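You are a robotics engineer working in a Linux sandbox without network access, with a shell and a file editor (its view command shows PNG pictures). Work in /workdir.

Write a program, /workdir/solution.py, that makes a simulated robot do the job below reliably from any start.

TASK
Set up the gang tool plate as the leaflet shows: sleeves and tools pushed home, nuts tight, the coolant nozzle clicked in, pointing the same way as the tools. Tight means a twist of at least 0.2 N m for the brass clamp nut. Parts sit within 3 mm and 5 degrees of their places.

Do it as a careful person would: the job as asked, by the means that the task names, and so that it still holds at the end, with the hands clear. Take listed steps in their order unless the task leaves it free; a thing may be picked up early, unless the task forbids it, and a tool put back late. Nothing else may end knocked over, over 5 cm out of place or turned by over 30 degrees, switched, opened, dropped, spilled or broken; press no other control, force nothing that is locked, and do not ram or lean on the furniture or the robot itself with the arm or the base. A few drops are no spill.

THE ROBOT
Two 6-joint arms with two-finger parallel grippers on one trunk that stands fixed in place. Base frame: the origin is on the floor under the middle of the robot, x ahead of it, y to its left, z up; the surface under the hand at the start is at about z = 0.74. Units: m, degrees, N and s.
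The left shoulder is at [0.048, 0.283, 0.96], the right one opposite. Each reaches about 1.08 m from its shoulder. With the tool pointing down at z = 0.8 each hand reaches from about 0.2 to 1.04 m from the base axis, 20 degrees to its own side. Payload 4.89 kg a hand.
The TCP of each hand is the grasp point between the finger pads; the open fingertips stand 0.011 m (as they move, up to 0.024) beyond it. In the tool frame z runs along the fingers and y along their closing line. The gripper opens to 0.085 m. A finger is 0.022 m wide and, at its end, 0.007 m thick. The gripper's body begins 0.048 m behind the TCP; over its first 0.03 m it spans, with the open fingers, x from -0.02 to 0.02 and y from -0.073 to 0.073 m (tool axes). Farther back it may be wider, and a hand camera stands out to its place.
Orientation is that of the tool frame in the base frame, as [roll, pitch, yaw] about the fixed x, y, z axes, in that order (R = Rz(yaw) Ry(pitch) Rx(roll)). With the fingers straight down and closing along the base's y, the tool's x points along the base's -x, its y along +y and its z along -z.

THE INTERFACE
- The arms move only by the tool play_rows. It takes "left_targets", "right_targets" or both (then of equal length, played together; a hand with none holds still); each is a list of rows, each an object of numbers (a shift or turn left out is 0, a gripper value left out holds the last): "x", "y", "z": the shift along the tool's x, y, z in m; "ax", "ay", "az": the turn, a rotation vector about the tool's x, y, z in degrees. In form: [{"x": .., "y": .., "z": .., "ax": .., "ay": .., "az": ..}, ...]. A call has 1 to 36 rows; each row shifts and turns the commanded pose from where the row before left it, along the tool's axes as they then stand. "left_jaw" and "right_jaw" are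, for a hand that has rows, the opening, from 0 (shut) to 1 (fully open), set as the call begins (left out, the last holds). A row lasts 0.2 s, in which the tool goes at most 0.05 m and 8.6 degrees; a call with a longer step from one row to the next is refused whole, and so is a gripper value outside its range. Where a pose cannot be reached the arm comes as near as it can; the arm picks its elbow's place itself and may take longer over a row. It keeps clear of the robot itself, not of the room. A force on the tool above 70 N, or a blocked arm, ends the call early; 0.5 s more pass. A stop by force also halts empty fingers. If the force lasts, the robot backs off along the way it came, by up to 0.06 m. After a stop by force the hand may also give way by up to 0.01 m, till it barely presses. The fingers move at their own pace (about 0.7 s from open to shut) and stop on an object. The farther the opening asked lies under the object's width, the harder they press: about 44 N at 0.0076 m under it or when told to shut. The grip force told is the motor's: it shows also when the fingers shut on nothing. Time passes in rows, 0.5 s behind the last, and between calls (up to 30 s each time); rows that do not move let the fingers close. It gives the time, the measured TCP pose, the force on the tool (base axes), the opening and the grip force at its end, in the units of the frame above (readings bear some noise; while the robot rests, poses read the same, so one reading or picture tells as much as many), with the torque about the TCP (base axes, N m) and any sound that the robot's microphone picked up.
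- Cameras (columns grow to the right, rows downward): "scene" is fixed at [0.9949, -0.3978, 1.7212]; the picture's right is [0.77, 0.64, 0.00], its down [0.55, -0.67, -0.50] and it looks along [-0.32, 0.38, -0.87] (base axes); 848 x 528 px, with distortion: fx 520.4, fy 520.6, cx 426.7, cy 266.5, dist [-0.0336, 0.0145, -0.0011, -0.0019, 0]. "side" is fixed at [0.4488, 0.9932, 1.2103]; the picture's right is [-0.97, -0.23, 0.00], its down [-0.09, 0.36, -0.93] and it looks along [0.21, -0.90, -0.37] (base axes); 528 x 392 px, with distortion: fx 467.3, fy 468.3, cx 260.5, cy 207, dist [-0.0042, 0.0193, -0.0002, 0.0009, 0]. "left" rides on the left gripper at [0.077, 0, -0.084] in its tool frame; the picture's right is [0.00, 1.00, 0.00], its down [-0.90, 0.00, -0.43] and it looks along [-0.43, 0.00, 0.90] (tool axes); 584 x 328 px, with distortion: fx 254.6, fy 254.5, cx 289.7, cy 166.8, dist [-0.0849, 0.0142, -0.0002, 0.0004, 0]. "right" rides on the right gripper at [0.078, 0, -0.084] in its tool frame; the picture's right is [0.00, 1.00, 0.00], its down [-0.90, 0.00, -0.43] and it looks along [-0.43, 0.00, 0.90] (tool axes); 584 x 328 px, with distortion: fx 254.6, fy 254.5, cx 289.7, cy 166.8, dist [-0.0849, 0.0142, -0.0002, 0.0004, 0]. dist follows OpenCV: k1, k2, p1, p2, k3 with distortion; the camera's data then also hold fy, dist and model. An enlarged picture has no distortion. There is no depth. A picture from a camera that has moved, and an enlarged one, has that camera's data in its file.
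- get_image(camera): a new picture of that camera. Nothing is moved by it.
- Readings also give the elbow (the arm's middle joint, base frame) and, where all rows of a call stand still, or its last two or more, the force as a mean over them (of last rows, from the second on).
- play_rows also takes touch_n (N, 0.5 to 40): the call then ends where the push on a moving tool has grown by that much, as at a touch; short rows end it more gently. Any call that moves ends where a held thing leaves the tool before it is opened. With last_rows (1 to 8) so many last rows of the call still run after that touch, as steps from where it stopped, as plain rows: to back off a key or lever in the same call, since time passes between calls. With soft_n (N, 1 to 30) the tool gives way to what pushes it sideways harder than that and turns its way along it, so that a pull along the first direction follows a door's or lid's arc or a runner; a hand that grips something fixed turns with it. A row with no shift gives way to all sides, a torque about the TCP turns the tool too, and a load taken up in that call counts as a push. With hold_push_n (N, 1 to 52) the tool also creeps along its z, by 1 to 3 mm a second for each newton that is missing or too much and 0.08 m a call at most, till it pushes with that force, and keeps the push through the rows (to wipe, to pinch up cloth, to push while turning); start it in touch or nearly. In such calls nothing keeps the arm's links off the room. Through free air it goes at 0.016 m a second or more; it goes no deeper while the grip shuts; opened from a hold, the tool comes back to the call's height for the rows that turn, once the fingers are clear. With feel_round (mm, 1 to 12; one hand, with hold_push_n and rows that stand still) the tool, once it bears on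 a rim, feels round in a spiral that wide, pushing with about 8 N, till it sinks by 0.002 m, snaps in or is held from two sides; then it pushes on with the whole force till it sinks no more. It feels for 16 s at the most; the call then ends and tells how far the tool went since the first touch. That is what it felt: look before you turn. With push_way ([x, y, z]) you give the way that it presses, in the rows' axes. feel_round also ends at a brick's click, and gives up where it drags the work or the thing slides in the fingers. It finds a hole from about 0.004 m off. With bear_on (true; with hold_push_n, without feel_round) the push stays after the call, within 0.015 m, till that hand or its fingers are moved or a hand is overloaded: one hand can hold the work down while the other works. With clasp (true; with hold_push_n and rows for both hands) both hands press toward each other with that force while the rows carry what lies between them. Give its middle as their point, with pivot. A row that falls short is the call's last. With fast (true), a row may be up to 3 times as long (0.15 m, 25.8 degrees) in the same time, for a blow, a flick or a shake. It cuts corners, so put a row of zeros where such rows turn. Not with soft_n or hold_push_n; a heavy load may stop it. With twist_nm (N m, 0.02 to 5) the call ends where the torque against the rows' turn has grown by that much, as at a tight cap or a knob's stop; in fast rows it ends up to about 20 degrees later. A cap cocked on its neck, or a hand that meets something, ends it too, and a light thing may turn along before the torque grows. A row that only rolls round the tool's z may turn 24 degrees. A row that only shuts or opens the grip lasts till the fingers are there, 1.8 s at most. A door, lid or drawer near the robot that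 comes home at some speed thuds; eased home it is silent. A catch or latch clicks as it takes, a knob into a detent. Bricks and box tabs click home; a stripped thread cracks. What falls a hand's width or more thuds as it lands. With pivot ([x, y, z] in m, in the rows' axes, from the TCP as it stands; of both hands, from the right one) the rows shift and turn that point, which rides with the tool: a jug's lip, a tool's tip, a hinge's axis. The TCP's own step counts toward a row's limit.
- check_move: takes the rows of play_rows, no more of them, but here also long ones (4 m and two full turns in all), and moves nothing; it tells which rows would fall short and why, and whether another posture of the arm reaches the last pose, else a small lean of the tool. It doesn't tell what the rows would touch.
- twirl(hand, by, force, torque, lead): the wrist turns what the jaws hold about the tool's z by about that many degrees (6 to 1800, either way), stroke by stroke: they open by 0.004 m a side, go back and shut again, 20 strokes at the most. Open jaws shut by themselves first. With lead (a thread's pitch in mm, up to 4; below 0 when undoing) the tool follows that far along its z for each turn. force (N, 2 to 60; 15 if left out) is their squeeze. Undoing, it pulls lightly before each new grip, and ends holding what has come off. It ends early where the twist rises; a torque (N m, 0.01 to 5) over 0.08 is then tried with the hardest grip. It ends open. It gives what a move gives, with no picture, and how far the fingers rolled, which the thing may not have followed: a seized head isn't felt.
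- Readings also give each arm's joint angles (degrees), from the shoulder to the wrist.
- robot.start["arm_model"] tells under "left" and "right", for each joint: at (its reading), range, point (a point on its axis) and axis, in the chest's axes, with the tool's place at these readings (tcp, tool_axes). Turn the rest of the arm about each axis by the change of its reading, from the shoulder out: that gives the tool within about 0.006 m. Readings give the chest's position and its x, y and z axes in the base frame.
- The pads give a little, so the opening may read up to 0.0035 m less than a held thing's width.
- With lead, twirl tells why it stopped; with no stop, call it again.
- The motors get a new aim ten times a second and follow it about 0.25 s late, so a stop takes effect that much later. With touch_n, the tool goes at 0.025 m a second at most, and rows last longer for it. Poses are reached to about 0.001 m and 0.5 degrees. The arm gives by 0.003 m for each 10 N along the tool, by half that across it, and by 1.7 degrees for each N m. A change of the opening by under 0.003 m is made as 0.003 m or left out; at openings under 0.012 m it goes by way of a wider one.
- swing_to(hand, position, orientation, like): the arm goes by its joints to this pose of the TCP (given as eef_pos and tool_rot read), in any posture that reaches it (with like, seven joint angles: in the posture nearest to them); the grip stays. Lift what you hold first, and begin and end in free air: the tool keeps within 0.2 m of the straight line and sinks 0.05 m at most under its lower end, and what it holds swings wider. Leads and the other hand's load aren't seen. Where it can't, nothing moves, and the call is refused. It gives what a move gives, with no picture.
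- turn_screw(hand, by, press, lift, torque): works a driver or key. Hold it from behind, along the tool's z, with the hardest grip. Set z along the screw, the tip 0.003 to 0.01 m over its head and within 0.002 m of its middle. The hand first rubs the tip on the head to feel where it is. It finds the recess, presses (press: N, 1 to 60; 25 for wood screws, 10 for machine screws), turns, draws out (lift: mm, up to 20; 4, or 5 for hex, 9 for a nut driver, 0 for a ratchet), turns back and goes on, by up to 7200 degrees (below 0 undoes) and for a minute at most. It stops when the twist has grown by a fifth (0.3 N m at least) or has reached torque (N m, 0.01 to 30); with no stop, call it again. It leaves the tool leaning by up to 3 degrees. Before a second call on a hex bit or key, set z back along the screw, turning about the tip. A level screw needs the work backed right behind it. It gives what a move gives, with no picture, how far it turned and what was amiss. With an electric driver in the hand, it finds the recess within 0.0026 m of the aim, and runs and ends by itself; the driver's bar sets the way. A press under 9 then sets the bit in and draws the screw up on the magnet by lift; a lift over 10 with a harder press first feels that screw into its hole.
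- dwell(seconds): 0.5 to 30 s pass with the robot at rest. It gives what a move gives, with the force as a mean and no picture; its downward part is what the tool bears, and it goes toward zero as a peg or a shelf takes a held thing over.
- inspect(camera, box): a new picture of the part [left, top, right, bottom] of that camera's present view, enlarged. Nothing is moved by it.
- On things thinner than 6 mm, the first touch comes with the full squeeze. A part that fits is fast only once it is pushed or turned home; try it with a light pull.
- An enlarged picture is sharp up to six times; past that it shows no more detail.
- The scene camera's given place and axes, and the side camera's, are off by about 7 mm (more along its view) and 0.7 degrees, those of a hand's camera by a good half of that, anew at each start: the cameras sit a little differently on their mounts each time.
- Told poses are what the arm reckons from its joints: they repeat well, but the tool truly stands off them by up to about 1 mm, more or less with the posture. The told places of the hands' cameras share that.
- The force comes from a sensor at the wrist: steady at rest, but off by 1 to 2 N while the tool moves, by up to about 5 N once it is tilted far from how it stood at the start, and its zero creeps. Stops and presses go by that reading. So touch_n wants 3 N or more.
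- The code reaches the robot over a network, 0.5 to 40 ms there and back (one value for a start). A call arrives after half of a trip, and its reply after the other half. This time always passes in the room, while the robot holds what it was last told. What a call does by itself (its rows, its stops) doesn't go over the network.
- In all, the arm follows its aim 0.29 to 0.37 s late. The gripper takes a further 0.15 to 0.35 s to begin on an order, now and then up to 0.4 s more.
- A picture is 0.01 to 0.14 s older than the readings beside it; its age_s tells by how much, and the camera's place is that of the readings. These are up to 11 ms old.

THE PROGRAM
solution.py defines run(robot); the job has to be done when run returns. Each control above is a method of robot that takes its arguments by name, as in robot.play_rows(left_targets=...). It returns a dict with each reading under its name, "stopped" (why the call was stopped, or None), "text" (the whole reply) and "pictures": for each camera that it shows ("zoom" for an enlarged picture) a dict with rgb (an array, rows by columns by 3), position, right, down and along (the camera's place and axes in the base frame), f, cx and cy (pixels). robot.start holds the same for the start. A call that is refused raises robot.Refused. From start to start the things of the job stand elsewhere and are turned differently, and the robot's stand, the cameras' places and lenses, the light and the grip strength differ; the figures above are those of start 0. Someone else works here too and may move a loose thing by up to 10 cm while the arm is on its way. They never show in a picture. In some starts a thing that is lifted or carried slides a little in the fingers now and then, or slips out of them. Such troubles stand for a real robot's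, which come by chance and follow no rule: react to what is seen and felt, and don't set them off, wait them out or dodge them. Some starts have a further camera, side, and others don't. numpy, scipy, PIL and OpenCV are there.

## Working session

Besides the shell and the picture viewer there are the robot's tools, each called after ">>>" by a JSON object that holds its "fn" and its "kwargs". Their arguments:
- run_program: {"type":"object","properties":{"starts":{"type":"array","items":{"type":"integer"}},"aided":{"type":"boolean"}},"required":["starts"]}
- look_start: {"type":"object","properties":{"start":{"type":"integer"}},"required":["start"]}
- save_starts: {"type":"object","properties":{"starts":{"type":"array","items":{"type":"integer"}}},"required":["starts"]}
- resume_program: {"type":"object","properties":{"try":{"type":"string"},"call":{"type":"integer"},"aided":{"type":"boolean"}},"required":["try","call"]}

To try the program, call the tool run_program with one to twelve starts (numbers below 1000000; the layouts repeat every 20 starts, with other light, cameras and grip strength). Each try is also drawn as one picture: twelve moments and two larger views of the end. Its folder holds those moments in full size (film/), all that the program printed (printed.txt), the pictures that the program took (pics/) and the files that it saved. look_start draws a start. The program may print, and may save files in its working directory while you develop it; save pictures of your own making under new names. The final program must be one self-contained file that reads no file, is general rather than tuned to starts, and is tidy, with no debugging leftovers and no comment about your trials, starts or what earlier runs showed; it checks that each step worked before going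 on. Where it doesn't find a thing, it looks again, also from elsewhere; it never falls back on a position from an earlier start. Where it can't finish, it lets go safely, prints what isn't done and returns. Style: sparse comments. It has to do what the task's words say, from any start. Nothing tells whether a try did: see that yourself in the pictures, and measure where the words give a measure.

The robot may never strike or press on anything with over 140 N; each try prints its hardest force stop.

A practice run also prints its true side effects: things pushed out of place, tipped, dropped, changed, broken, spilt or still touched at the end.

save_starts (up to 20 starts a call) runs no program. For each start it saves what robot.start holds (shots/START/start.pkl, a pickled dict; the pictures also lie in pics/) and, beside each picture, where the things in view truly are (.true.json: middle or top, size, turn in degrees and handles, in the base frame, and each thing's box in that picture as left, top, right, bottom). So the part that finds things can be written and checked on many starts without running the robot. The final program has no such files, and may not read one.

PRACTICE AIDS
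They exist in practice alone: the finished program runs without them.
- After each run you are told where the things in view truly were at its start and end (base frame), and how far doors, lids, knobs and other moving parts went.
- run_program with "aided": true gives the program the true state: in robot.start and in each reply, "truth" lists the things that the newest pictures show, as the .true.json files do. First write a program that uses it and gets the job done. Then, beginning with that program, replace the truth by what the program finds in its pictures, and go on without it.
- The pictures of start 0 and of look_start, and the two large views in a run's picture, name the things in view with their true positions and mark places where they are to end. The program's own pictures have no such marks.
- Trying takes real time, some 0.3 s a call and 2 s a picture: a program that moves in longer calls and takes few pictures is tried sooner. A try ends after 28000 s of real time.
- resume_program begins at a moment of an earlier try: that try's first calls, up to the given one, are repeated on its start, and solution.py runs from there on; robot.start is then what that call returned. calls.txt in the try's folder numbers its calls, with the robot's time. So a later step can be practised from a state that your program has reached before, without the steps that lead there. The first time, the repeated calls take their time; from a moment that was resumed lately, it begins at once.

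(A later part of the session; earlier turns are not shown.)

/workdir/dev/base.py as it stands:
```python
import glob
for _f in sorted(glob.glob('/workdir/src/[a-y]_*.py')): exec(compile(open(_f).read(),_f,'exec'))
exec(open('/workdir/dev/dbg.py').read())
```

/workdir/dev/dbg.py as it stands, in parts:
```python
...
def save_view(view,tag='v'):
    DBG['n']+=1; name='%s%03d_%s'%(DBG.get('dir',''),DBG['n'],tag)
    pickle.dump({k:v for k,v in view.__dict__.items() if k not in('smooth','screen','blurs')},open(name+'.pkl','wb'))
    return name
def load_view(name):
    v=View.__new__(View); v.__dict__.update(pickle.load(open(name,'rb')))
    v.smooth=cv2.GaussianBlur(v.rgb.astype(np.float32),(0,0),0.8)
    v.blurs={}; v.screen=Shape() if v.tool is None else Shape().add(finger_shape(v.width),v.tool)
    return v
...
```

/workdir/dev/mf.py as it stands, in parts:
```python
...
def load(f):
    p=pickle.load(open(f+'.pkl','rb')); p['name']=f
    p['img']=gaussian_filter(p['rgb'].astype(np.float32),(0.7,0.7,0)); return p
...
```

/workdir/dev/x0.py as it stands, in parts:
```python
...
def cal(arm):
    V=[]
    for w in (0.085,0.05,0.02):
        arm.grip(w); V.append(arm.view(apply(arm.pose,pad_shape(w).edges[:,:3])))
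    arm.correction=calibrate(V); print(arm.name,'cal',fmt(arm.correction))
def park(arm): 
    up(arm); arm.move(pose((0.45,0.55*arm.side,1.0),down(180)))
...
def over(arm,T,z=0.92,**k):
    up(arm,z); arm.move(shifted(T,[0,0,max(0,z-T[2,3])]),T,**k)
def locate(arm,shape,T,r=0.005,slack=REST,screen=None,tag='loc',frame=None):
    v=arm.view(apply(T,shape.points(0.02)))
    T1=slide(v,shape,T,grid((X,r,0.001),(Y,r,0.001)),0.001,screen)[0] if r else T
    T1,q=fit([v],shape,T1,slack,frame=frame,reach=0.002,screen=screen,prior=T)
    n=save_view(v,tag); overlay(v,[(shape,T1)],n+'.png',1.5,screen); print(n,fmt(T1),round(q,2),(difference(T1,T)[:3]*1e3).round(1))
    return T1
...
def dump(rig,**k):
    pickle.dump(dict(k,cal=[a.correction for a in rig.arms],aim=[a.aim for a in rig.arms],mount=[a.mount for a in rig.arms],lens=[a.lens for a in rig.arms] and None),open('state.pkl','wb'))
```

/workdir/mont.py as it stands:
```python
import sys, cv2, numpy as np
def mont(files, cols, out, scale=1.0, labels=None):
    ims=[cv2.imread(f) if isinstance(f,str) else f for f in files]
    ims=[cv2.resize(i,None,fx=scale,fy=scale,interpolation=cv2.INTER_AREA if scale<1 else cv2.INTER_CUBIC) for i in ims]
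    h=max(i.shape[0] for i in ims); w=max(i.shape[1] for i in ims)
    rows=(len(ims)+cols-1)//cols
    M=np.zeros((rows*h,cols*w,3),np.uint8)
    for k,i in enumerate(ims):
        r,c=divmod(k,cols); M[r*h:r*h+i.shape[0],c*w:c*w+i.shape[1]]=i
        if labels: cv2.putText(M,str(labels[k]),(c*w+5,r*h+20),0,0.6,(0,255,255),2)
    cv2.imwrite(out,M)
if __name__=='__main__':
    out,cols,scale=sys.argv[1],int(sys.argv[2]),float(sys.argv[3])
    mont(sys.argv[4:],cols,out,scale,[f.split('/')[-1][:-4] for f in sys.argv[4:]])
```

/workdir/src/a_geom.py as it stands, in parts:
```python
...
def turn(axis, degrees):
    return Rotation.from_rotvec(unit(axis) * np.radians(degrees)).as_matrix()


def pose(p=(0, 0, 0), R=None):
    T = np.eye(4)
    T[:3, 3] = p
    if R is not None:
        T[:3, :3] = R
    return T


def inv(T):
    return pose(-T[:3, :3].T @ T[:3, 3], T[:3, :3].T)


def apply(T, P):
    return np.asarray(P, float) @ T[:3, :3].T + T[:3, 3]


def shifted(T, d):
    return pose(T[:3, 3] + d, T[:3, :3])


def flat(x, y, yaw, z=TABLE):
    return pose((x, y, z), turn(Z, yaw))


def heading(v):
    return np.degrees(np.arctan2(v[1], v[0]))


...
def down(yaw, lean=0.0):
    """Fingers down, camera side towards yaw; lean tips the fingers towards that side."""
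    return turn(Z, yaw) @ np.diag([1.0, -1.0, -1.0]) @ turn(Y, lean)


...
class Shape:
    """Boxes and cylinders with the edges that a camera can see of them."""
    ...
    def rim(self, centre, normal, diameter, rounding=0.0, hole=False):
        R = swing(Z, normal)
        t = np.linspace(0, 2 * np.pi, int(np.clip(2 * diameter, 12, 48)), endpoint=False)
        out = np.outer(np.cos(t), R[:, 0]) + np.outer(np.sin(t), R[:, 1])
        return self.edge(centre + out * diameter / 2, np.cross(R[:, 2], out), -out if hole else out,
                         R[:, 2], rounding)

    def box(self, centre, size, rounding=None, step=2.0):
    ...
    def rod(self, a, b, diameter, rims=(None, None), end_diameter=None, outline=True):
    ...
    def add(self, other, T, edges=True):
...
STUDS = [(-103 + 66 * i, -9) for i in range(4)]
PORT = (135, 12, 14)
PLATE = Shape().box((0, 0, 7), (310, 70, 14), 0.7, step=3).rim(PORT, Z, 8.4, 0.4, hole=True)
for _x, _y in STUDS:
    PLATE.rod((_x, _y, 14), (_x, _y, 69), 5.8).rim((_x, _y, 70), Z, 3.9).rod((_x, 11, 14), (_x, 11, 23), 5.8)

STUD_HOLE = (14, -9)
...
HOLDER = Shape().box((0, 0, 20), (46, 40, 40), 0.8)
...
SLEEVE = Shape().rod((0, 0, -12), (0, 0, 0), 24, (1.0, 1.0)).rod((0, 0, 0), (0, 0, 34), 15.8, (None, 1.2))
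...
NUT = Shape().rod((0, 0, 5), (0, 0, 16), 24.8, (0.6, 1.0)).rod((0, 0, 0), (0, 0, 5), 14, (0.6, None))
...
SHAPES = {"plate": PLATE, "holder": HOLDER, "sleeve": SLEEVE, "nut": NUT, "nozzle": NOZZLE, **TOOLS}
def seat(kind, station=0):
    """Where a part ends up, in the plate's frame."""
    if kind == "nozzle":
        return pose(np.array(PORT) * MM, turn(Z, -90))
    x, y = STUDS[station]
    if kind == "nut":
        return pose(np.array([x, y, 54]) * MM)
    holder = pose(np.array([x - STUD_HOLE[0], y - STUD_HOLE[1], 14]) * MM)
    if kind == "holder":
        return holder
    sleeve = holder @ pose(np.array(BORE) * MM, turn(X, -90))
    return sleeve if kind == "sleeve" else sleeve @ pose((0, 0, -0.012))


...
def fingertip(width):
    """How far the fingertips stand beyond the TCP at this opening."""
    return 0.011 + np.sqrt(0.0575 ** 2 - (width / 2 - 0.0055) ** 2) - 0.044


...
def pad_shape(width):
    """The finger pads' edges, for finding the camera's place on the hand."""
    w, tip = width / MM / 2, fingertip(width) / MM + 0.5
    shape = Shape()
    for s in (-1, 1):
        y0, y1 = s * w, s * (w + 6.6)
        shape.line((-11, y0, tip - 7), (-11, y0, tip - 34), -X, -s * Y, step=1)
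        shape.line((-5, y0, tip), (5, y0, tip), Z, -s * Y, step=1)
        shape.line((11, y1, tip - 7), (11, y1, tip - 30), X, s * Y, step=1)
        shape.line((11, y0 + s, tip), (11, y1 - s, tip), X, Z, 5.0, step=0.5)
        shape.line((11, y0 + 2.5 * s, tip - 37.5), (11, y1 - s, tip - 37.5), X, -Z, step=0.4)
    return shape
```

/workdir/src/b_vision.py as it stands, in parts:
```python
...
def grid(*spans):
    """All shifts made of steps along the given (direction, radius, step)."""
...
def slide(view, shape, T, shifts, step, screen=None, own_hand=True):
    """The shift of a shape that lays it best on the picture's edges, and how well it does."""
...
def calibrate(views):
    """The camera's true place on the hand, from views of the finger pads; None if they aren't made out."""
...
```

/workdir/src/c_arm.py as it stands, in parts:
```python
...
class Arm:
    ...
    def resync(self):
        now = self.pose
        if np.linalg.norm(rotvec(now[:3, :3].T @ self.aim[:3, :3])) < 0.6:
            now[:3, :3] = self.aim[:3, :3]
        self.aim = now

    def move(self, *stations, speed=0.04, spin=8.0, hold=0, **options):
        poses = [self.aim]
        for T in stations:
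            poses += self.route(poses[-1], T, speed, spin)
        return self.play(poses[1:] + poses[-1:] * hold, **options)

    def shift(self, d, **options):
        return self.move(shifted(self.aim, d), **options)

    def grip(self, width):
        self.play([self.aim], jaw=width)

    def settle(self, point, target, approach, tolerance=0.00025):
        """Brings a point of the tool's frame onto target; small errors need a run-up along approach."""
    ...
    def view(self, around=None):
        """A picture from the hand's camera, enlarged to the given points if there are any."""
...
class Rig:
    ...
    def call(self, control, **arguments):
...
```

>>> {"fn": "run_program", "kwargs": {"starts": [17], "aided": true}}

```text
start 17: the program ran to its end; ended at 123 s after 90 calls; force stops 0; side effects: none; picture: runs/008_start17/film.png
truly, at the start (base frame, m): gang tool plate middle [0.713, -0.036, 0.775], turned -91.0 degrees; split tool holder middle [0.511, 0.062, 0.76], turned 65.0 degrees; bronze reducing sleeve middle [0.768, -0.26, 0.77], turned -90.0 degrees; red bar stop middle [0.639, -0.371, 0.77], turned -90.0 degrees; split tool holder middle [0.431, 0.208, 0.76], turned -27.0 degrees; bronze reducing sleeve middle [0.768, -0.316, 0.77], turned -90.0 degrees; yellow center drill middle [0.641, -0.259, 0.77], turned -90.0 degrees; split tool holder middle [0.643, 0.259, 0.76], turned 122.0 degrees; bronze reducing sleeve middle [0.768, -0.372, 0.77], turned -90.0 degrees; blue twist drill middle [0.629, -0.427, 0.77], turned -90.0 degrees; split tool holder middle [0.507, 0.192, 0.76], turned -158.0 degrees; bronze reducing sleeve middle [0.767, -0.428, 0.77], turned -90.0 degrees; green countersink middle [0.639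, -0.315, 0.77], turned -90.0 degrees; brass clamp nut middle [0.62, -0.075, 0.748], turned -126.0 degrees; brass clamp nut middle [0.512, -0.167, 0.748], turned -75.0 degrees; brass clamp nut middle [0.666, 0.192, 0.748], turned 3.0 degrees
truly, at the end (base frame, m): gang tool plate middle [0.713, -0.036, 0.775], turned -91.0 degrees; split tool holder middle [0.715, 0.081, 0.776], turned -92.0 degrees; bronze reducing sleeve middle [0.768, -0.26, 0.77], turned -90.0 degrees; red bar stop middle [0.639, -0.371, 0.77], turned -90.0 degrees; split tool holder middle [0.714, 0.015, 0.776], turned -91.0 degrees; bronze reducing sleeve middle [0.768, -0.316, 0.77], turned -90.0 degrees; yellow center drill middle [0.641, -0.259, 0.77], turned -90.0 degrees; split tool holder middle [0.712, -0.052, 0.776], turned -91.0 degrees; bronze reducing sleeve middle [0.768, -0.372, 0.77], turned -90.0 degrees; blue twist drill middle [0.629, -0.427, 0.77], turned -90.0 degrees; split tool holder middle [0.711, -0.117, 0.776], turned -91.0 degrees; bronze reducing sleeve middle [0.767, -0.428, 0.77], turned -90.0 degrees; green countersink middle [0.639, -0.315, 0.77], turned -90.0 degrees; brass clamp nut middle [0.62, -0.075, 0.748], turned -126.0 degrees; brass clamp nut middle [0.512, -0.167, 0.748], turned -75.0 degrees; brass clamp nut middle [0.666, 0.192, 0.748], turned 3.0 degrees
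.13  0.23]
011_loc [714.05  14.45 755.54][  0.    -0.07 -91.07] 0.84 [ 0.4 -0.3  1.2]
placed [0.25 0.4  1.18][0.02 0.05 0.22]
012_loc [643.07 259.34 739.18][  0.01   0.   122.09] 0.97 [ 0.1  0.3 -0.8]
013_loc [643.12 259.02 739.35][  0.01   0.05 122.02] 0.96 [ 0.  -0.3  0.2]
grip 72.8 [0.6422, 0.2599, 0.7694] [-179.7, 0.0, 121.9] F [0.5, 0.4, 0.2] T [0.01, 0.02, 0.0] w 0.04 38.7 None []
lift 74.1 [0.6424, 0.2603, 0.7892] [-179.7, 0.0, 121.9] F [-0.4, 0.2, -5.0] T [-0.02, -0.04, -0.02] w 0.04 39.0 None []
014_held [711.27 -50.64 817.62][  0.24  -0.31 -91.47] 0.94 [-0.2 -0.3 -0.3]
G [-0.92  0.16 30.37][179.84   0.01  -0.03]
015_plate [712.55 -36.8  740.1 ][ -0.    -0.06 -91.09] 0.81 [ 0.  -0.5 -0.4]
down 88.8 [0.7125, -0.0527, 0.7854] [-179.7, 0.1, -91.0] F [-0.6, -0.1, -1.7] T [-0.02, -0.01, -0.01] w 0.04 39.1 stopped in row 13 (left hand): the force on the tool changed by as much as was asked; the commanded pose now lies on the row's line, as far along as the tool got ["stopped in row 13 (left hand): the force on the tool changed by as much as was asked; the commanded pose now lies on the row's line, as far along as the tool got"]
[-0.06  0.25  0.91][0.15 0.16 0.13]
016_loc [712.02 -51.83 754.98][  0.01  -0.06 -90.83] 0.83 [-0.2 -0.   0.9]
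placed [ 0.05 -0.25  0.86][0.02 0.   0.26]
017_loc [507.14 192.1  739.26][   0.     -0.03 -158.1 ] 0.97 [ 0.1  0.1 -0.7]
018_loc [507.26 191.98 739.56][  -0.01   -0.03 -158.13] 0.89 [ 0.1 -0.1  0.3]
grip 99.9 [0.5063, 0.1921, 0.7698] [-179.8, -0.1, -158.1] F [-1.6, 0.6, 1.2] T [-0.06, -0.09, 0.0] w 0.04 38.7 None []
lift 101.2 [0.506, 0.192, 0.7903] [-179.8, -0.1, -158.1] F [0.0, 0.5, -5.1] T [-0.06, 0.0, -0.01] w 0.04 38.9 None []
019_held [ 710.69 -118.28  818.18][  0.42  -0.15 -91.33] 0.91 [ 0.1 -0.1 -0.2]
G [-0.78 -0.06 30.42][-179.98    0.05    0.13]
020_plate [712.74 -36.42 740.08][  0.01  -0.06 -91.17] 0.75 [ 0.2  0.4 -0. ]
down 114.0 [0.7111, -0.1184, 0.7858] [-179.9, 0.2, -91.3] F [-0.7, 0.9, -0.9] T [-0.03, -0.01, 0.01] w 0.04 39.2 stopped in row 13 (left hand): the force on the tool changed by as much as was asked; the commanded pose now lies on the row's line, as far along as the tool got ["stopped in row 13 (left hand): the force on the tool changed by as much as was asked; the commanded pose now lies on the row's line, as far along as the tool got"]
[0.12 0.16 1.22][ 0.1   0.21 -0.25]
021_loc [ 710.97 -117.84  755.26][  0.03  -0.04 -91.3 ] 0.91 [-0.1 -0.4  1.1]
placed [ 0.45 -0.1   1.1 ][ 0.02  0.02 -0.12]
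```

```bash
cd /workdir; cat > dev/t6.py <<'E'
exec(open('/workdir/dev/base.py').read())
D=[]
for s in (2,11,13,16,17):
    truth=pickle.load(open(f'runs/007_start{s}/truth.pkl','rb'))
    t=[t for t in truth if 'plate' in t['name']][0]
    P=flat(*t['centre'][:2],t['yaw'])
    for h in ('left','right'):
        V=[load_view(f) for f in sorted(glob.glob(f'runs/007_start{s}/*{h}_plate.pkl'))]
        pads=[load_view(f) for f in sorted(glob.glob(f'runs/007_start{s}/*{h}_pad.pkl'))]
        C=calibrate(pads)
        for v in V[1:]:
            v.T=v.told@C
            T=slide(v,PLATE,P,grid((X,0.006,0.001),(Y,0.006,0.001)),0.001)[0]
            D.append((v,T))
def mk(th=16,top=70,dow=25,L=310,W=70,rnd=0.7,sd=5.8,sy=-9,dy=11):
    S=Shape().box((0, 0, th/2), (L, W, th), rnd, step=3).rim((135,12,th), Z, 8.4, 0.4, hole=True)
    for x, y in STUDS: S.rod((x, sy, th), (x, sy, top-1), sd).rim((x, sy, top), Z, 3.9).rod((x, dy, th), (x, dy, dow), sd)
    return S
for k in [dict(th=14),dict(th=15),dict(),dict(th=17),dict(top=69),dict(top=71),dict(dow=23),dict(dow=27),dict(rnd=.3),dict(rnd=1.2),dict(sd=5.4),dict(sd=6.1)]:
    S=mk(**k); R=[fit([v],S,T,(10,10,2,.3,.3,2),reach=0.002) for v,T in D]
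    print(k,np.mean([q for T,q in R]).round(3),np.mean([T[2,3] for T,q in R]).round(5),np.std([T[2,3] for T,q in R]).round(5))
E
python3 dev/t6.py; head -12 runs/008_start17/calls.txt | cut -c1-150; tail -3 runs/008_start17/calls.txt | cut -c1-150; head -20 runs/008_start17/printed.txt | cut -c1-150
```

```text
{'th': 14} 0.86 0.74038 0.00063
{'th': 15} 0.862 0.73952 0.00067
{} 0.858 0.73866 0.00073
{'th': 17} 0.85 0.73773 0.0007
{'top': 69} 0.848 0.73867 0.00072
{'top': 71} 0.86 0.73863 0.0007
{'dow': 23} 0.858 0.73866 0.00073
{'dow': 27} 0.858 0.73867 0.00073
{'rnd': 0.3} 0.856 0.73838 0.00075
{'rnd': 1.2} 0.859 0.73903 0.00072
{'sd': 5.4} 0.855 0.73868 0.00073
{'sd': 6.1} 0.849 0.73864 0.00072
1 3.0 s play_rows
2 3.9 s play_rows
3 3.9 s inspect
4 5.4 s play_rows
5 5.4 s inspect
6 6.9 s play_rows
7 7.0 s inspect
8 9.3 s play_rows
9 10.2 s play_rows
10 10.2 s inspect
11 11.5 s play_rows
12 11.6 s inspect
88 117.3 s inspect
89 118.4 s play_rows
90 122.9 s play_rows
left cal [-1.06 -1.51  2.95][ 0.26 -0.04  0.19]
right cal [ 0.56 -3.73  4.  ][ 0.07 -0.14  0.29]
001_loc [712.47 -36.67 741.19][ -0.03  -0.02 -91.17] 0.73 [-0.5 -0.7  1.2]
002_loc [511.3   62.01 739.54][ 0.01  0.02 64.89] 0.97 [ 0.3  0.  -0.5]
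003_loc [511.58  62.3  739.48][ 0.01 -0.03 64.94] 0.99 [ 0.3  0.3 -0.1]
grip 26.4 [0.512, 0.0617, 0.7713] [-179.8, -0.1, -115.1] F [-0.5, 0.5, 1.0] T [0.0, -0.15, -0.01] w 0.04 38.8 None []
lift 27.7 [0.5124, 0.0616, 0.7915] [-179.9, -0.3, -115.1] F [0.1, 0.5, -5.3] T [-0.07, 0.02, -0.02] w 0.04 38.6 None []
004_held [716.04  80.76 819.87][  0.06   0.25 -91.23] 0.98 [-0.  -0.   0.4]
G [-0.45 -0.   31.43][-179.84   -0.05 -179.87]
005_plate [712.63 -36.8  740.23][ -0.02  -0.04 -91.22] 0.92 [ 0.2 -0.1 -1. ]
down 39.4 [0.7152, 0.0806, 0.7973] [-179.9, -0.1, 88.9] F [-0.3, 0.5, -2.0] T [-0.06, 0.01, 0.01] w 0.04 38.6 stopped in row 13 (left hand): the force
[-0.01 -0.   11.72][ 0.08  0.19 -0.01]
006_loc [715.48  80.41 755.57][ -0.01  -0.02 -92.13] 0.75 [0.3 0.2 1.4]
placed [-0.23  0.34  1.43][ 0.01  0.02 -0.91]
007_loc [430.76 207.68 739.74][ -0.    -0.02 -26.65] 0.99 [-0.2 -0.3 -0.3]
008_loc [431.2  207.5  739.57][  0.01  -0.01 -26.6 ] 0.88 [ 0.4 -0.2 -0.2]
grip 50.2 [0.4308, 0.2078, 0.77] [179.9, 0.0, 153.4] F [-0.9, 2.2, 1.6] T [-0.17, 0.0, 0.0] w 0.04 38.7 None []
lift 51.5 [0.4298, 0.2082, 0.7902] [179.9, -0.1, 153.4] F [0.2, 0.4, -5.6] T [-0.06, 0.03, -0.03] w 0.04 38.8 None []
009_held [713.81  14.01 818.21][  0.18  -0.35 -91.16] 0.98 [ 0.2 -0.  -0.3]
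G [-0.53  0.22 30.7 ][ 179.98    0.25 -179.84]
```

```bash
cd /workdir/runs/008_start17; python3 ../../mont.py ../../v/a.png 2 0.8 017_loc.png 019_held.png 020_plate.png 021_loc.png
```

```text
(no output)
```

View /workdir/v/a.png

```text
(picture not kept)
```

```bash
cd /workdir; python3 - <<'E'
s=open('src/a_geom.py').read()
s=s.replace("PORT = (135, 12, 14)","PORT = (135, 12, 16)").replace("box((0, 0, 7), (310, 70, 14), 0.7, step=3)","box((0, 0, 8), (310, 70, 16), 1.1, step=3)")
s=s.replace("PLATE.rod((_x, _y, 14), (_x, _y, 69), 5.8).rim((_x, _y, 70), Z, 3.9).rod((_x, 11, 14), (_x, 11, 23), 5.8)","PLATE.rod((_x, _y, 16), (_x, _y, 69.5), 5.8).rim((_x, _y, 70.5), Z, 3.9).rod((_x, 11, 16), (_x, 11, 25), 5.8)")
s=s.replace("np.array([x, y, 54])","np.array([x, y, 56])").replace("y - STUD_HOLE[1], 14])","y - STUD_HOLE[1], 16])")
open('src/a_geom.py','w').write(s)
E
cat >> dev/x0.py <<'E'
def resume(robot,run):
    if not robot.start.get('pictures'):
        robot.start['pictures']={h:robot.get_image(camera=h)['pictures'][h] for h in ('left','right')}
    rig=Rig(robot); S=pickle.load(open(f'/workdir/runs/{run}/state.pkl','rb'))
    for a,c in zip(rig.arms,S['cal']): a.correction=c
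    return rig,S
def show(arm,tag=''):
    L=arm.rig.last; h=arm.name
    print(tag,L['t'],L[h+'_eef_pos'],'F',L[h+'_force'],'T',L[h+'_wrist_torque'],'w',L[h+'_grip_width'],L[h+'_gripper_force'],(L['stopped'] or '')[:60],
          [l[:260] for l in L['text'].split('\n') if not l.startswith(('left','right','chest','t:','stopped in row'))] or '')
def lying(x,y,yaw,z=0.770): return pose((x,y,z),turn(Z,yaw-90)@turn(X,-90))
E
cat > solution.py <<'E'
exec(open('/workdir/dev/x0.py').read())
def run(robot):
    rig,S=resume(robot,'008_start17'); P=S['P']; P[2,3]=0.7395
    arm=rig.right
    for kind,T,dia,back in (('sleeve',lying(0.768-0.011,-0.26,0),0.024,0.012),('red',lying(0.647,-0.371,0),0.020,0.012)):
        shape=SHAPES[kind]; w=dia+0.004
        g=pose((0,-(fingertip(dia)-0.001),-back),turn(X,90)@down(-90))
        print(fmt(T@g))
        over(arm,shifted(T@g,[0,0,0.05]),jaw=0.06); T=locate(arm,shape,T,0.006,(9,9,.7,.3,.3,4))
        T=lying(*T[:2,3],heading(T[:3,2]),T[2,3])
        arm.grip(w); arm.move(shifted(T@g,[0,0,0.02]),speed=0.015); T=locate(arm,shape,T,0,(9,9,.7,.3,.3,4)); T=lying(*T[:2,3],heading(T[:3,2]),T[2,3])
        arm.move(shifted(T@g,[0,0,0.016]),shifted(T@g,[0,0,0.005]),speed=0.005); show(arm,'near')
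        arm.shift([0,0,-0.012],speed=0.001,touch_n=4); show(arm,'touch'); print('tip above axis',(arm.pose[2,3]-fingertip(arm.width)-T[2,3])*1e3)
        arm.grip(0); show(arm,'grip'); G=inv(arm.pose)@T
        arm.shift([0,0,0.03],speed=0.005); show(arm,'lift')
        goal=P@seat(kind,0); L=0.034 if kind=='sleeve' else 0.030; way=goal[:3,2]
        pre=shifted(goal,-way*(L+0.006))@g
        over(arm,shifted(pre,[0,0,0.03]),z=0.87); show(arm,'over')
        Tw=locate(arm,shape,arm.pose@G,0,(2,.5,2,1,3,3),tag='held',frame=arm.pose[:3,:3]); G=inv(arm.pose)@Tw; print('G',fmt(inv(inv(g))@G))
        unit_=Shape().add(HOLDER,np.eye(4))
        if kind!='sleeve': unit_.add(SLEEVE,inv(seat('holder'))@seat('sleeve'))
        H=locate(arm,unit_,P@seat('holder',0),0.003,(3,3,1,.1,.1,2),Shape().add(shape,Tw),tag='holder'); goal=H@inv(seat('holder'))@seat(kind); way=goal[:3,2]
        pre=shifted(goal,-way*(L+0.006))@inv(G); arm.move(pre,speed=0.01)
        tip=apply(G,[0,0,L]); arm.settle(tip,goal[:3,3]-way*0.003,way)
        v=arm.view(); cv2.imwrite(kind+'_pre.png',v.rgb[...,::-1])
        for k in range(3):
            r=arm.move(shifted(goal,way*0.002)@inv(G),speed=0.004,touch_n=8+4*k); show(arm,'push'); print(fmt(inv(goal)@arm.pose@G))
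        v=arm.view(); cv2.imwrite(kind+'_post.png',v.rgb[...,::-1])
        arm.grip(0.045); arm.shift([0,0,0.05],speed=0.02)
        T=locate(arm,shape,goal,0.004,(5,5,1,1,1,2)); print('placed',fmt(inv(goal)@T))
    park(arm); dump(rig,P=P)
E
```

```text
(no output)
```

>>> {"fn": "resume_program", "kwargs": {"try": "008_start17", "call": 90}}

```text
start 17: the program ran to its end; ended at 190 s after 54 calls; force stops 0; side effects: none; picture: runs/009_start17/film.png
truly, at the start (base frame, m): gang tool plate middle [0.713, -0.036, 0.775], turned -91.0 degrees; split tool holder middle [0.511, 0.062, 0.76], turned 65.0 degrees; bronze reducing sleeve middle [0.768, -0.26, 0.77], turned -90.0 degrees; red bar stop middle [0.639, -0.371, 0.77], turned -90.0 degrees; split tool holder middle [0.431, 0.208, 0.76], turned -27.0 degrees; bronze reducing sleeve middle [0.768, -0.316, 0.77], turned -90.0 degrees; yellow center drill middle [0.641, -0.259, 0.77], turned -90.0 degrees; split tool holder middle [0.643, 0.259, 0.76], turned 122.0 degrees; bronze reducing sleeve middle [0.768, -0.372, 0.77], turned -90.0 degrees; blue twist drill middle [0.629, -0.427, 0.77], turned -90.0 degrees; split tool holder middle [0.507, 0.192, 0.76], turned -158.0 degrees; bronze reducing sleeve middle [0.767, -0.428, 0.77], turned -90.0 degrees; green countersink middle [0.639, -0.315, 0.77], turned -90.0 degrees; brass clamp nut middle [0.62, -0.075, 0.748], turned -126.0 degrees; brass clamp nut middle [0.512, -0.167, 0.748], turned -75.0 degrees; brass clamp nut middle [0.666, 0.192, 0.748], turned 3.0 degrees
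truly, at the end (base frame, m): gang tool plate middle [0.713, -0.036, 0.775], turned -91.0 degrees; split tool holder middle [0.716, 0.081, 0.776], turned -93.0 degrees; bronze reducing sleeve middle [0.707, 0.088, 0.778], turned -92.0 degrees; red bar stop middle [0.676, 0.089, 0.777], turned -92.0 degrees; split tool holder middle [0.714, 0.015, 0.776], turned -91.0 degrees; bronze reducing sleeve middle [0.768, -0.316, 0.77], turned -90.0 degrees; yellow center drill middle [0.641, -0.259, 0.77], turned -90.0 degrees; split tool holder middle [0.712, -0.052, 0.776], turned -91.0 degrees; bronze reducing sleeve middle [0.768, -0.372, 0.77], turned -90.0 degrees; blue twist drill middle [0.629, -0.427, 0.77], turned -90.0 degrees; split tool holder middle [0.711, -0.117, 0.776], turned -91.0 degrees; bronze reducing sleeve middle [0.767, -0.428, 0.77], turned -90.0 degrees; green countersink middle [0.639, -0.315, 0.77], turned -90.0 degrees; brass clamp nut middle [0.62, -0.075, 0.748], turned -126.0 degrees; brass clamp nut middle [0.512, -0.167, 0.748], turned -75.0 degrees; brass clamp nut middle [0.666, 0.192, 0.748], turned 3.0 degrees
] w 0.0237 38.7  
lift 136.6 [0.7445, -0.2607, 0.8222] F [0.3, -0.1, -1.5] T [0.04, 0.05, -0.01] w 0.0237 38.6  
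over 140.6 [0.6429, 0.0895, 0.8303] F [0.6, -0.1, -0.4] T [0.04, 0.08, 0.02] w 0.0237 39.2  
003_held [653.99  89.34 807.24][-90.69  -0.2  -90.46] 0.89 [-0.4 -0.5  0.3]
G [-0.11 -0.09 -0.87][-0.58 -0.54  0.  ]
004_holder [715.1   80.82 754.59][ -0.01  -0.06 -91.84] 0.95 [-0.   0.2 -0.8]
push 148.4 [0.6708, 0.0895, 0.8007] F [3.1, 0.0, 1.5] T [0.07, 0.05, -0.01] w 0.0231 39.1 stopped in row 8 (right hand): the force on the tool changed 
[ -0.23  -1.17 -13.23][-0.08  0.02  0.06]
push 149.9 [0.6833, 0.0893, 0.8012] F [-4.8, -0.8, 6.6] T [0.01, 0.1, -0.04] w 0.0231 39.3  
[-0.44 -1.63 -0.81][-0.28  0.02  0.06]
push 150.8 [0.6833, 0.0893, 0.8012] F [-4.8, -0.8, 7.2] T [-0.02, 0.11, -0.03] w 0.0231 38.4  
[-0.44 -1.63 -0.81][-0.28  0.02  0.06]
005_loc [694.98  88.4  777.54][-90.7   -0.06 -92.23] 0.5 [-0.4 -0.1  1. ]
placed [ 0.09 -0.95 -0.35][-0.7   0.39  0.  ]
[ 635.   -371.    793.32][ 180.    0. -180.]
006_loc [ 645.9  -371.36  769.9 ][-90.03   0.   -90.24] 0.78 [-1.1 -0.4 -0.1]
007_loc [ 646.08 -371.14  769.94][-90.01   0.   -90.26] 0.78 [0.2 0.2 0. ]
near 163.0 [0.6329, -0.3714, 0.798] F [0.4, 0.1, 0.3] T [0.01, 0.06, 0.02] w 0.0239 0.1  
touch 165.4 [0.6329, -0.3713, 0.7928] F [0.7, 0.3, 0.8] T [-0.03, 0.09, 0.01] w 0.0239 0.0 stopped in row 9 (right hand): the force on the tool changed 
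tip above axis -1.2729356455322138
grip 166.7 [0.633, -0.3714, 0.7932] F [0.6, -0.3, 1.1] T [0.01, 0.07, 0.0] w 0.0195 38.8  
lift 168.8 [0.6325, -0.3708, 0.8225] F [-0.1, 0.2, -0.8] T [-0.01, -0.01, 0.0] w 0.0195 38.5  
over 173.2 [0.6357, 0.0901, 0.8308] F [0.3, -0.3, 0.2] T [0.04, 0.05, 0.02] w 0.0195 38.6  
008_held [648.68  90.09 807.73][-88.51  -0.2  -91.26] 0.77 [-0.1  0.1  0.2]
G [-0.39 -0.25  0.97][ 1.49 -0.14 -0.  ]
009_holder [714.5   80.95 755.21][ -0.03  -0.05 -92.13] 0.91 [-0.6  0.4 -0.2]
push 178.7 [0.6409, 0.0905, 0.8008] F [0.7, 0.9, -0.2] T [-0.03, -0.01, 0.04] w 0.0195 38.3 stopped in row 4 (right hand): the force on the tool changed 
[ -0.15  -0.18 -29.51][0.13 0.13 0.15]
push 181.0 [0.6709, 0.0892, 0.801] F [-2.0, 0.6, 0.2] T [0.07, 0.01, 0.0] w 0.0195 38.8  
[ 0.03 -0.35  0.43][-0.07  0.13  0.15]
push 181.9 [0.6709, 0.0892, 0.801] F [-2.4, 1.0, -0.1] T [0.02, 0.02, 0.0] w 0.0195 39.0  
[ 0.03 -0.35  0.43][-0.07  0.13  0.15]
010_loc [682.81  88.67 776.73][-90.19  -0.05 -92.7 ] 0.48 [ 0.  -0.5 -0.5]
placed [0.48 0.49 0.02][-0.16  0.56  0.  ]
```

```bash
cd /workdir; sed -i 's|fingertip(width) / MM + 0.5|fingertip(width) / MM|' src/a_geom.py; tail -1 runs/009_start17/calls.txt; cd runs/009_start17; python3 ../../mont.py ../../v/a.png 3 0.58 001_loc.png 003_held.png 004_holder.png 008_held.png 009_holder.png 010_loc.png; cd /workdir
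cat > solution.py <<'E'
exec(open('/workdir/dev/x0.py').read())
def run(robot):
    rig,S=resume(robot,'008_start17'); P=S['P']; P[2,3]=0.74
    arm=rig.left; cal(arm)
    T=flat(0.62,-0.075,0)
    g=pose((0,0,0.005+fingertip(0.025)),down(180))
    over(arm,shifted(T@g,[0,0,0.05]),jaw=0.05); T=locate(arm,NUT,T,0.006,(9,9,.4,.1,.1,.01))
    arm.move(T@g,speed=0.015); T=locate(arm,NUT,T,0,(9,9,.4,.1,.1,.01))
    arm.grip(0); show(arm,'grip'); G=inv(arm.pose)@T
    goal=P@seat('nut',0); goal[:3,:3]=np.eye(3)
    over(arm,shifted(goal@g,[0,0,0.025]),z=0.87); show(arm,'over')
    Tw=locate(arm,NUT,arm.pose@G,0,(2,.5,2,1,3,.01),tag='held',frame=arm.pose[:3,:3]); G=inv(arm.pose)@Tw; print('G',fmt(G))
    U=Shape().add(HOLDER,np.eye(4)).rod((14,-9,40),(14,-9,53.5),5.8)
    H=locate(arm,U,P@seat('holder',0),0.003,(3,3,.4,.1,.1,2),Shape().add(NUT,Tw),tag='holder'); c=(H@inv(seat('holder'))@seat('nut'))[:3,3]
    arm.settle(G[:3,3],c+[0,0,0.018],-Z)
    arm.shift([0,0,-0.018],speed=0.002,touch_n=4); show(arm,'touch'); print('nut above seat',(apply(arm.pose,G[:3,3])-c)*1e3)
    for k in range(5):
        r=rig.call('twirl',hand='left',by=720,force=15,torque=0.35,lead=1.0); show(arm,'twirl'); arm.resync(); print(r['left_tool_rot'],list(r.keys())[-6:])
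        T=locate(arm,NUT,pose(c+[0,0,max(0,arm.pose[2,3]-g[2,3]-c[2])]),0,(.3,.3,5,.1,.1,.01)); print('nut above seat',(T[:3,3]-c)*1e3)
        if 'torque' in r['text'].split('chest axes')[-1] and k>1: break
    park(arm); dump(rig,P=P)
    arm.move(pose((0.62,0.2,0.98),down(180,-10))); save_view(arm.view(),'noz'); cv2.imwrite('noz.png',arm.view().rgb[...,::-1])
E
```

```text
144 190.1 s play_rows
```

View /workdir/v/a.png

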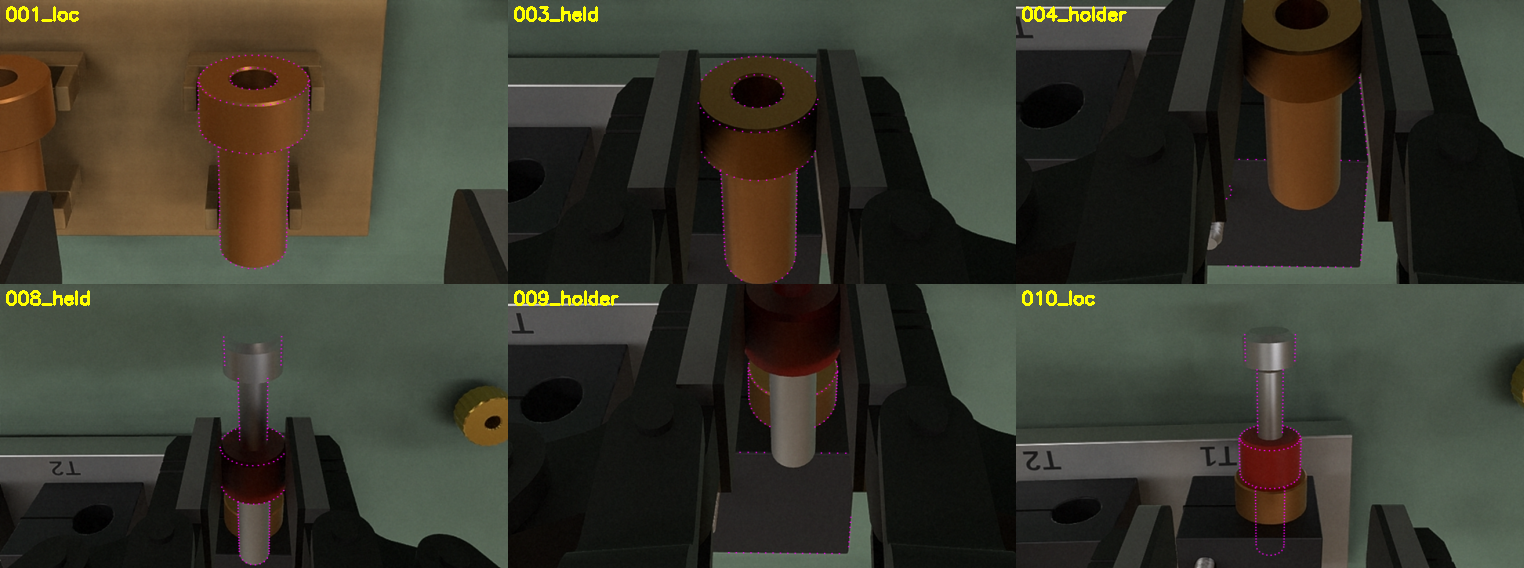

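>>> {"fn": "resume_program", "kwargs": {"try": "009_start17", "call": 144}}

```text
start 17: the program ran to its end; ended at 400 s after 34 calls; force stops 0; side effects: none; picture: runs/010_start17/film.png
truly, at the start (base frame, m): gang tool plate middle [0.713, -0.036, 0.775], turned -91.0 degrees; split tool holder middle [0.511, 0.062, 0.76], turned 65.0 degrees; bronze reducing sleeve middle [0.768, -0.26, 0.77], turned -90.0 degrees; red bar stop middle [0.639, -0.371, 0.77], turned -90.0 degrees; split tool holder middle [0.431, 0.208, 0.76], turned -27.0 degrees; bronze reducing sleeve middle [0.768, -0.316, 0.77], turned -90.0 degrees; yellow center drill middle [0.641, -0.259, 0.77], turned -90.0 degrees; split tool holder middle [0.643, 0.259, 0.76], turned 122.0 degrees; bronze reducing sleeve middle [0.768, -0.372, 0.77], turned -90.0 degrees; blue twist drill middle [0.629, -0.427, 0.77], turned -90.0 degrees; split tool holder middle [0.507, 0.192, 0.76], turned -158.0 degrees; bronze reducing sleeve middle [0.767, -0.428, 0.77], turned -90.0 degrees; green countersink middle [0.639, -0.315, 0.77], turned -90.0 degrees; brass clamp nut middle [0.62, -0.075, 0.748], turned -126.0 degrees; brass clamp nut middle [0.512, -0.167, 0.748], turned -75.0 degrees; brass clamp nut middle [0.666, 0.192, 0.748], turned 3.0 degrees
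truly, at the end (base frame, m): gang tool plate middle [0.713, -0.036, 0.775], turned -91.0 degrees; split tool holder middle [0.715, 0.081, 0.776], turned -93.0 degrees; bronze reducing sleeve middle [0.706, 0.088, 0.778], turned -92.0 degrees; red bar stop middle [0.675, 0.089, 0.777], turned -92.0 degrees; split tool holder middle [0.714, 0.015, 0.776], turned -91.0 degrees; bronze reducing sleeve middle [0.768, -0.316, 0.77], turned -90.0 degrees; yellow center drill middle [0.641, -0.259, 0.77], turned -90.0 degrees; split tool holder middle [0.712, -0.052, 0.776], turned -91.0 degrees; bronze reducing sleeve middle [0.768, -0.372, 0.77], turned -90.0 degrees; blue twist drill middle [0.629, -0.427, 0.77], turned -90.0 degrees; split tool holder middle [0.711, -0.117, 0.776], turned -91.0 degrees; bronze reducing sleeve middle [0.767, -0.428, 0.77], turned -90.0 degrees; green countersink middle [0.639, -0.315, 0.77], turned -90.0 degrees; brass clamp nut middle [0.706, 0.067, 0.804], turned -148.0 degrees; brass clamp nut middle [0.512, -0.167, 0.748], turned -75.0 degrees; brass clamp nut middle [0.666, 0.192, 0.748], turned 3.0 degrees
left cal [-1.22 -1.    2.48][ 0.3  -0.07  0.17]
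001_loc [620.84 -75.57 739.8 ][ 0.01 -0.01 -0.  ] 0.92 [ 0.8 -0.6 -0.2]
002_loc [621.26 -75.3  739.57][ 0.01 -0.02 -0.  ] 0.9 [ 0.4  0.3 -0.2]
grip 203.3 [0.6215, -0.0747, 0.7683] F [0.0, 0.7, 0.6] T [-0.07, 0.01, 0.0] w 0.0247 39.1  
over 206.5 [0.7061, 0.0682, 0.85] F [-0.2, 0.1, 0.3] T [-0.03, -0.02, 0.0] w 0.0247 39.0  
003_held [706.25  67.99 821.24][ 0.21 -0.97  0.  ] 0.94 [ 0.4  0.4 -0. ]
G [-0.15 -0.16 28.76][-179.69    0.97 -180.  ]
004_holder [715.67  80.46 755.85][  0.03  -0.07 -92.45] 0.62 [ 0.5 -0.1 -0. ]
touch 212.9 [0.7063, 0.0666, 0.8304] F [0.5, 0.4, 1.0] T [-0.04, -0.01, 0.0] w 0.0247 38.2 stopped in row 9 (left hand): the force on the tool changed  
nut above seat [ 0.33567435 -0.45820181  5.77143328]
twirl 267.4 [0.7059, 0.0665, 0.8296] F [0.1, 0.2, 0.4] T [-0.03, 0.02, 0.0] w 0.0377 0.1  ['fingers rolled: 720.0', 'strokes: 6']
[179.4, 0.3, -179.5] ['right_elbow', 'chest position', 'chest axes', 'fingers rolled', 'strokes', 'pictures']
005_loc [705.9   66.57 800.27][ 0.01 -0.03 -0.  ] 0.85 [-0.2 -0.3 -0.3]
nut above seat [-0.16201815 -0.33512146  4.40428666]
twirl 321.8 [0.7052, 0.0662, 0.8288] F [-0.1, 0.6, 0.0] T [-0.09, -0.01, 0.0] w 0.0372 0.1  ['fingers rolled: 720.0', 'strokes: 6']
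[178.5, 0.1, -178.9] ['right_elbow', 'chest position', 'chest axes', 'fingers rolled', 'strokes', 'pictures']
006_loc [706.14  66.54 798.16][0.   0.01 0.  ] 0.75 [ 0.1 -0.4 -1.6]
nut above seat [ 0.07426186 -0.36209911  2.29247669]
twirl 378.0 [0.7053, 0.0663, 0.8274] F [-0.2, 0.4, -0.3] T [-0.07, -0.04, -0.01] w 0.0372 0.0  ['fingers rolled: 720.0', 'strokes: 6']
[178.8, 0.2, -178.5] ['right_elbow', 'chest position', 'chest axes', 'fingers rolled', 'strokes', 'pictures']
007_loc [705.88  66.42 797.05][0.01 0.03 0.  ] 0.66 [-0.2 -0.5 -1.3]
nut above seat [-0.17826087 -0.47832442  1.18585292]
twirl 392.0 [0.7054, 0.0664, 0.8275] F [0.1, 0.1, 0.2] T [-0.03, 0.01, -0.01] w 0.0364 0.1 the twist at the wrist rose to the torque asked for ['fingers rolled: 0.0', 'strokes: 2', 'stopped: the twist at the wrist rose to the torque asked for']
[179.1, -0.2, 168.2] ['right_elbow', 'chest position', 'chest axes', 'fingers rolled', 'strokes', 'pictures']
008_loc [705.6   66.78 798.55][ 0.   -0.02 -0.  ] 0.32 [-0.5 -0.1  0.1]
nut above seat [-0.46464224 -0.12490333  2.68940553]
```

```bash
cd /workdir; tail -1 runs/010_start17/calls.txt; ls runs/010_start17/*.pkl; python3 mont.py v/a.png 2 1.0 runs/010_start17/noz.png runs/010_start17/007_loc.png
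```

```text
178 399.8 s get_image
runs/010_start17/001_loc.pkl
runs/010_start17/002_loc.pkl
runs/010_start17/003_held.pkl
runs/010_start17/004_holder.pkl
runs/010_start17/005_loc.pkl
runs/010_start17/006_loc.pkl
runs/010_start17/007_loc.pkl
runs/010_start17/008_loc.pkl
runs/010_start17/009_noz.pkl
runs/010_start17/state.pkl
```

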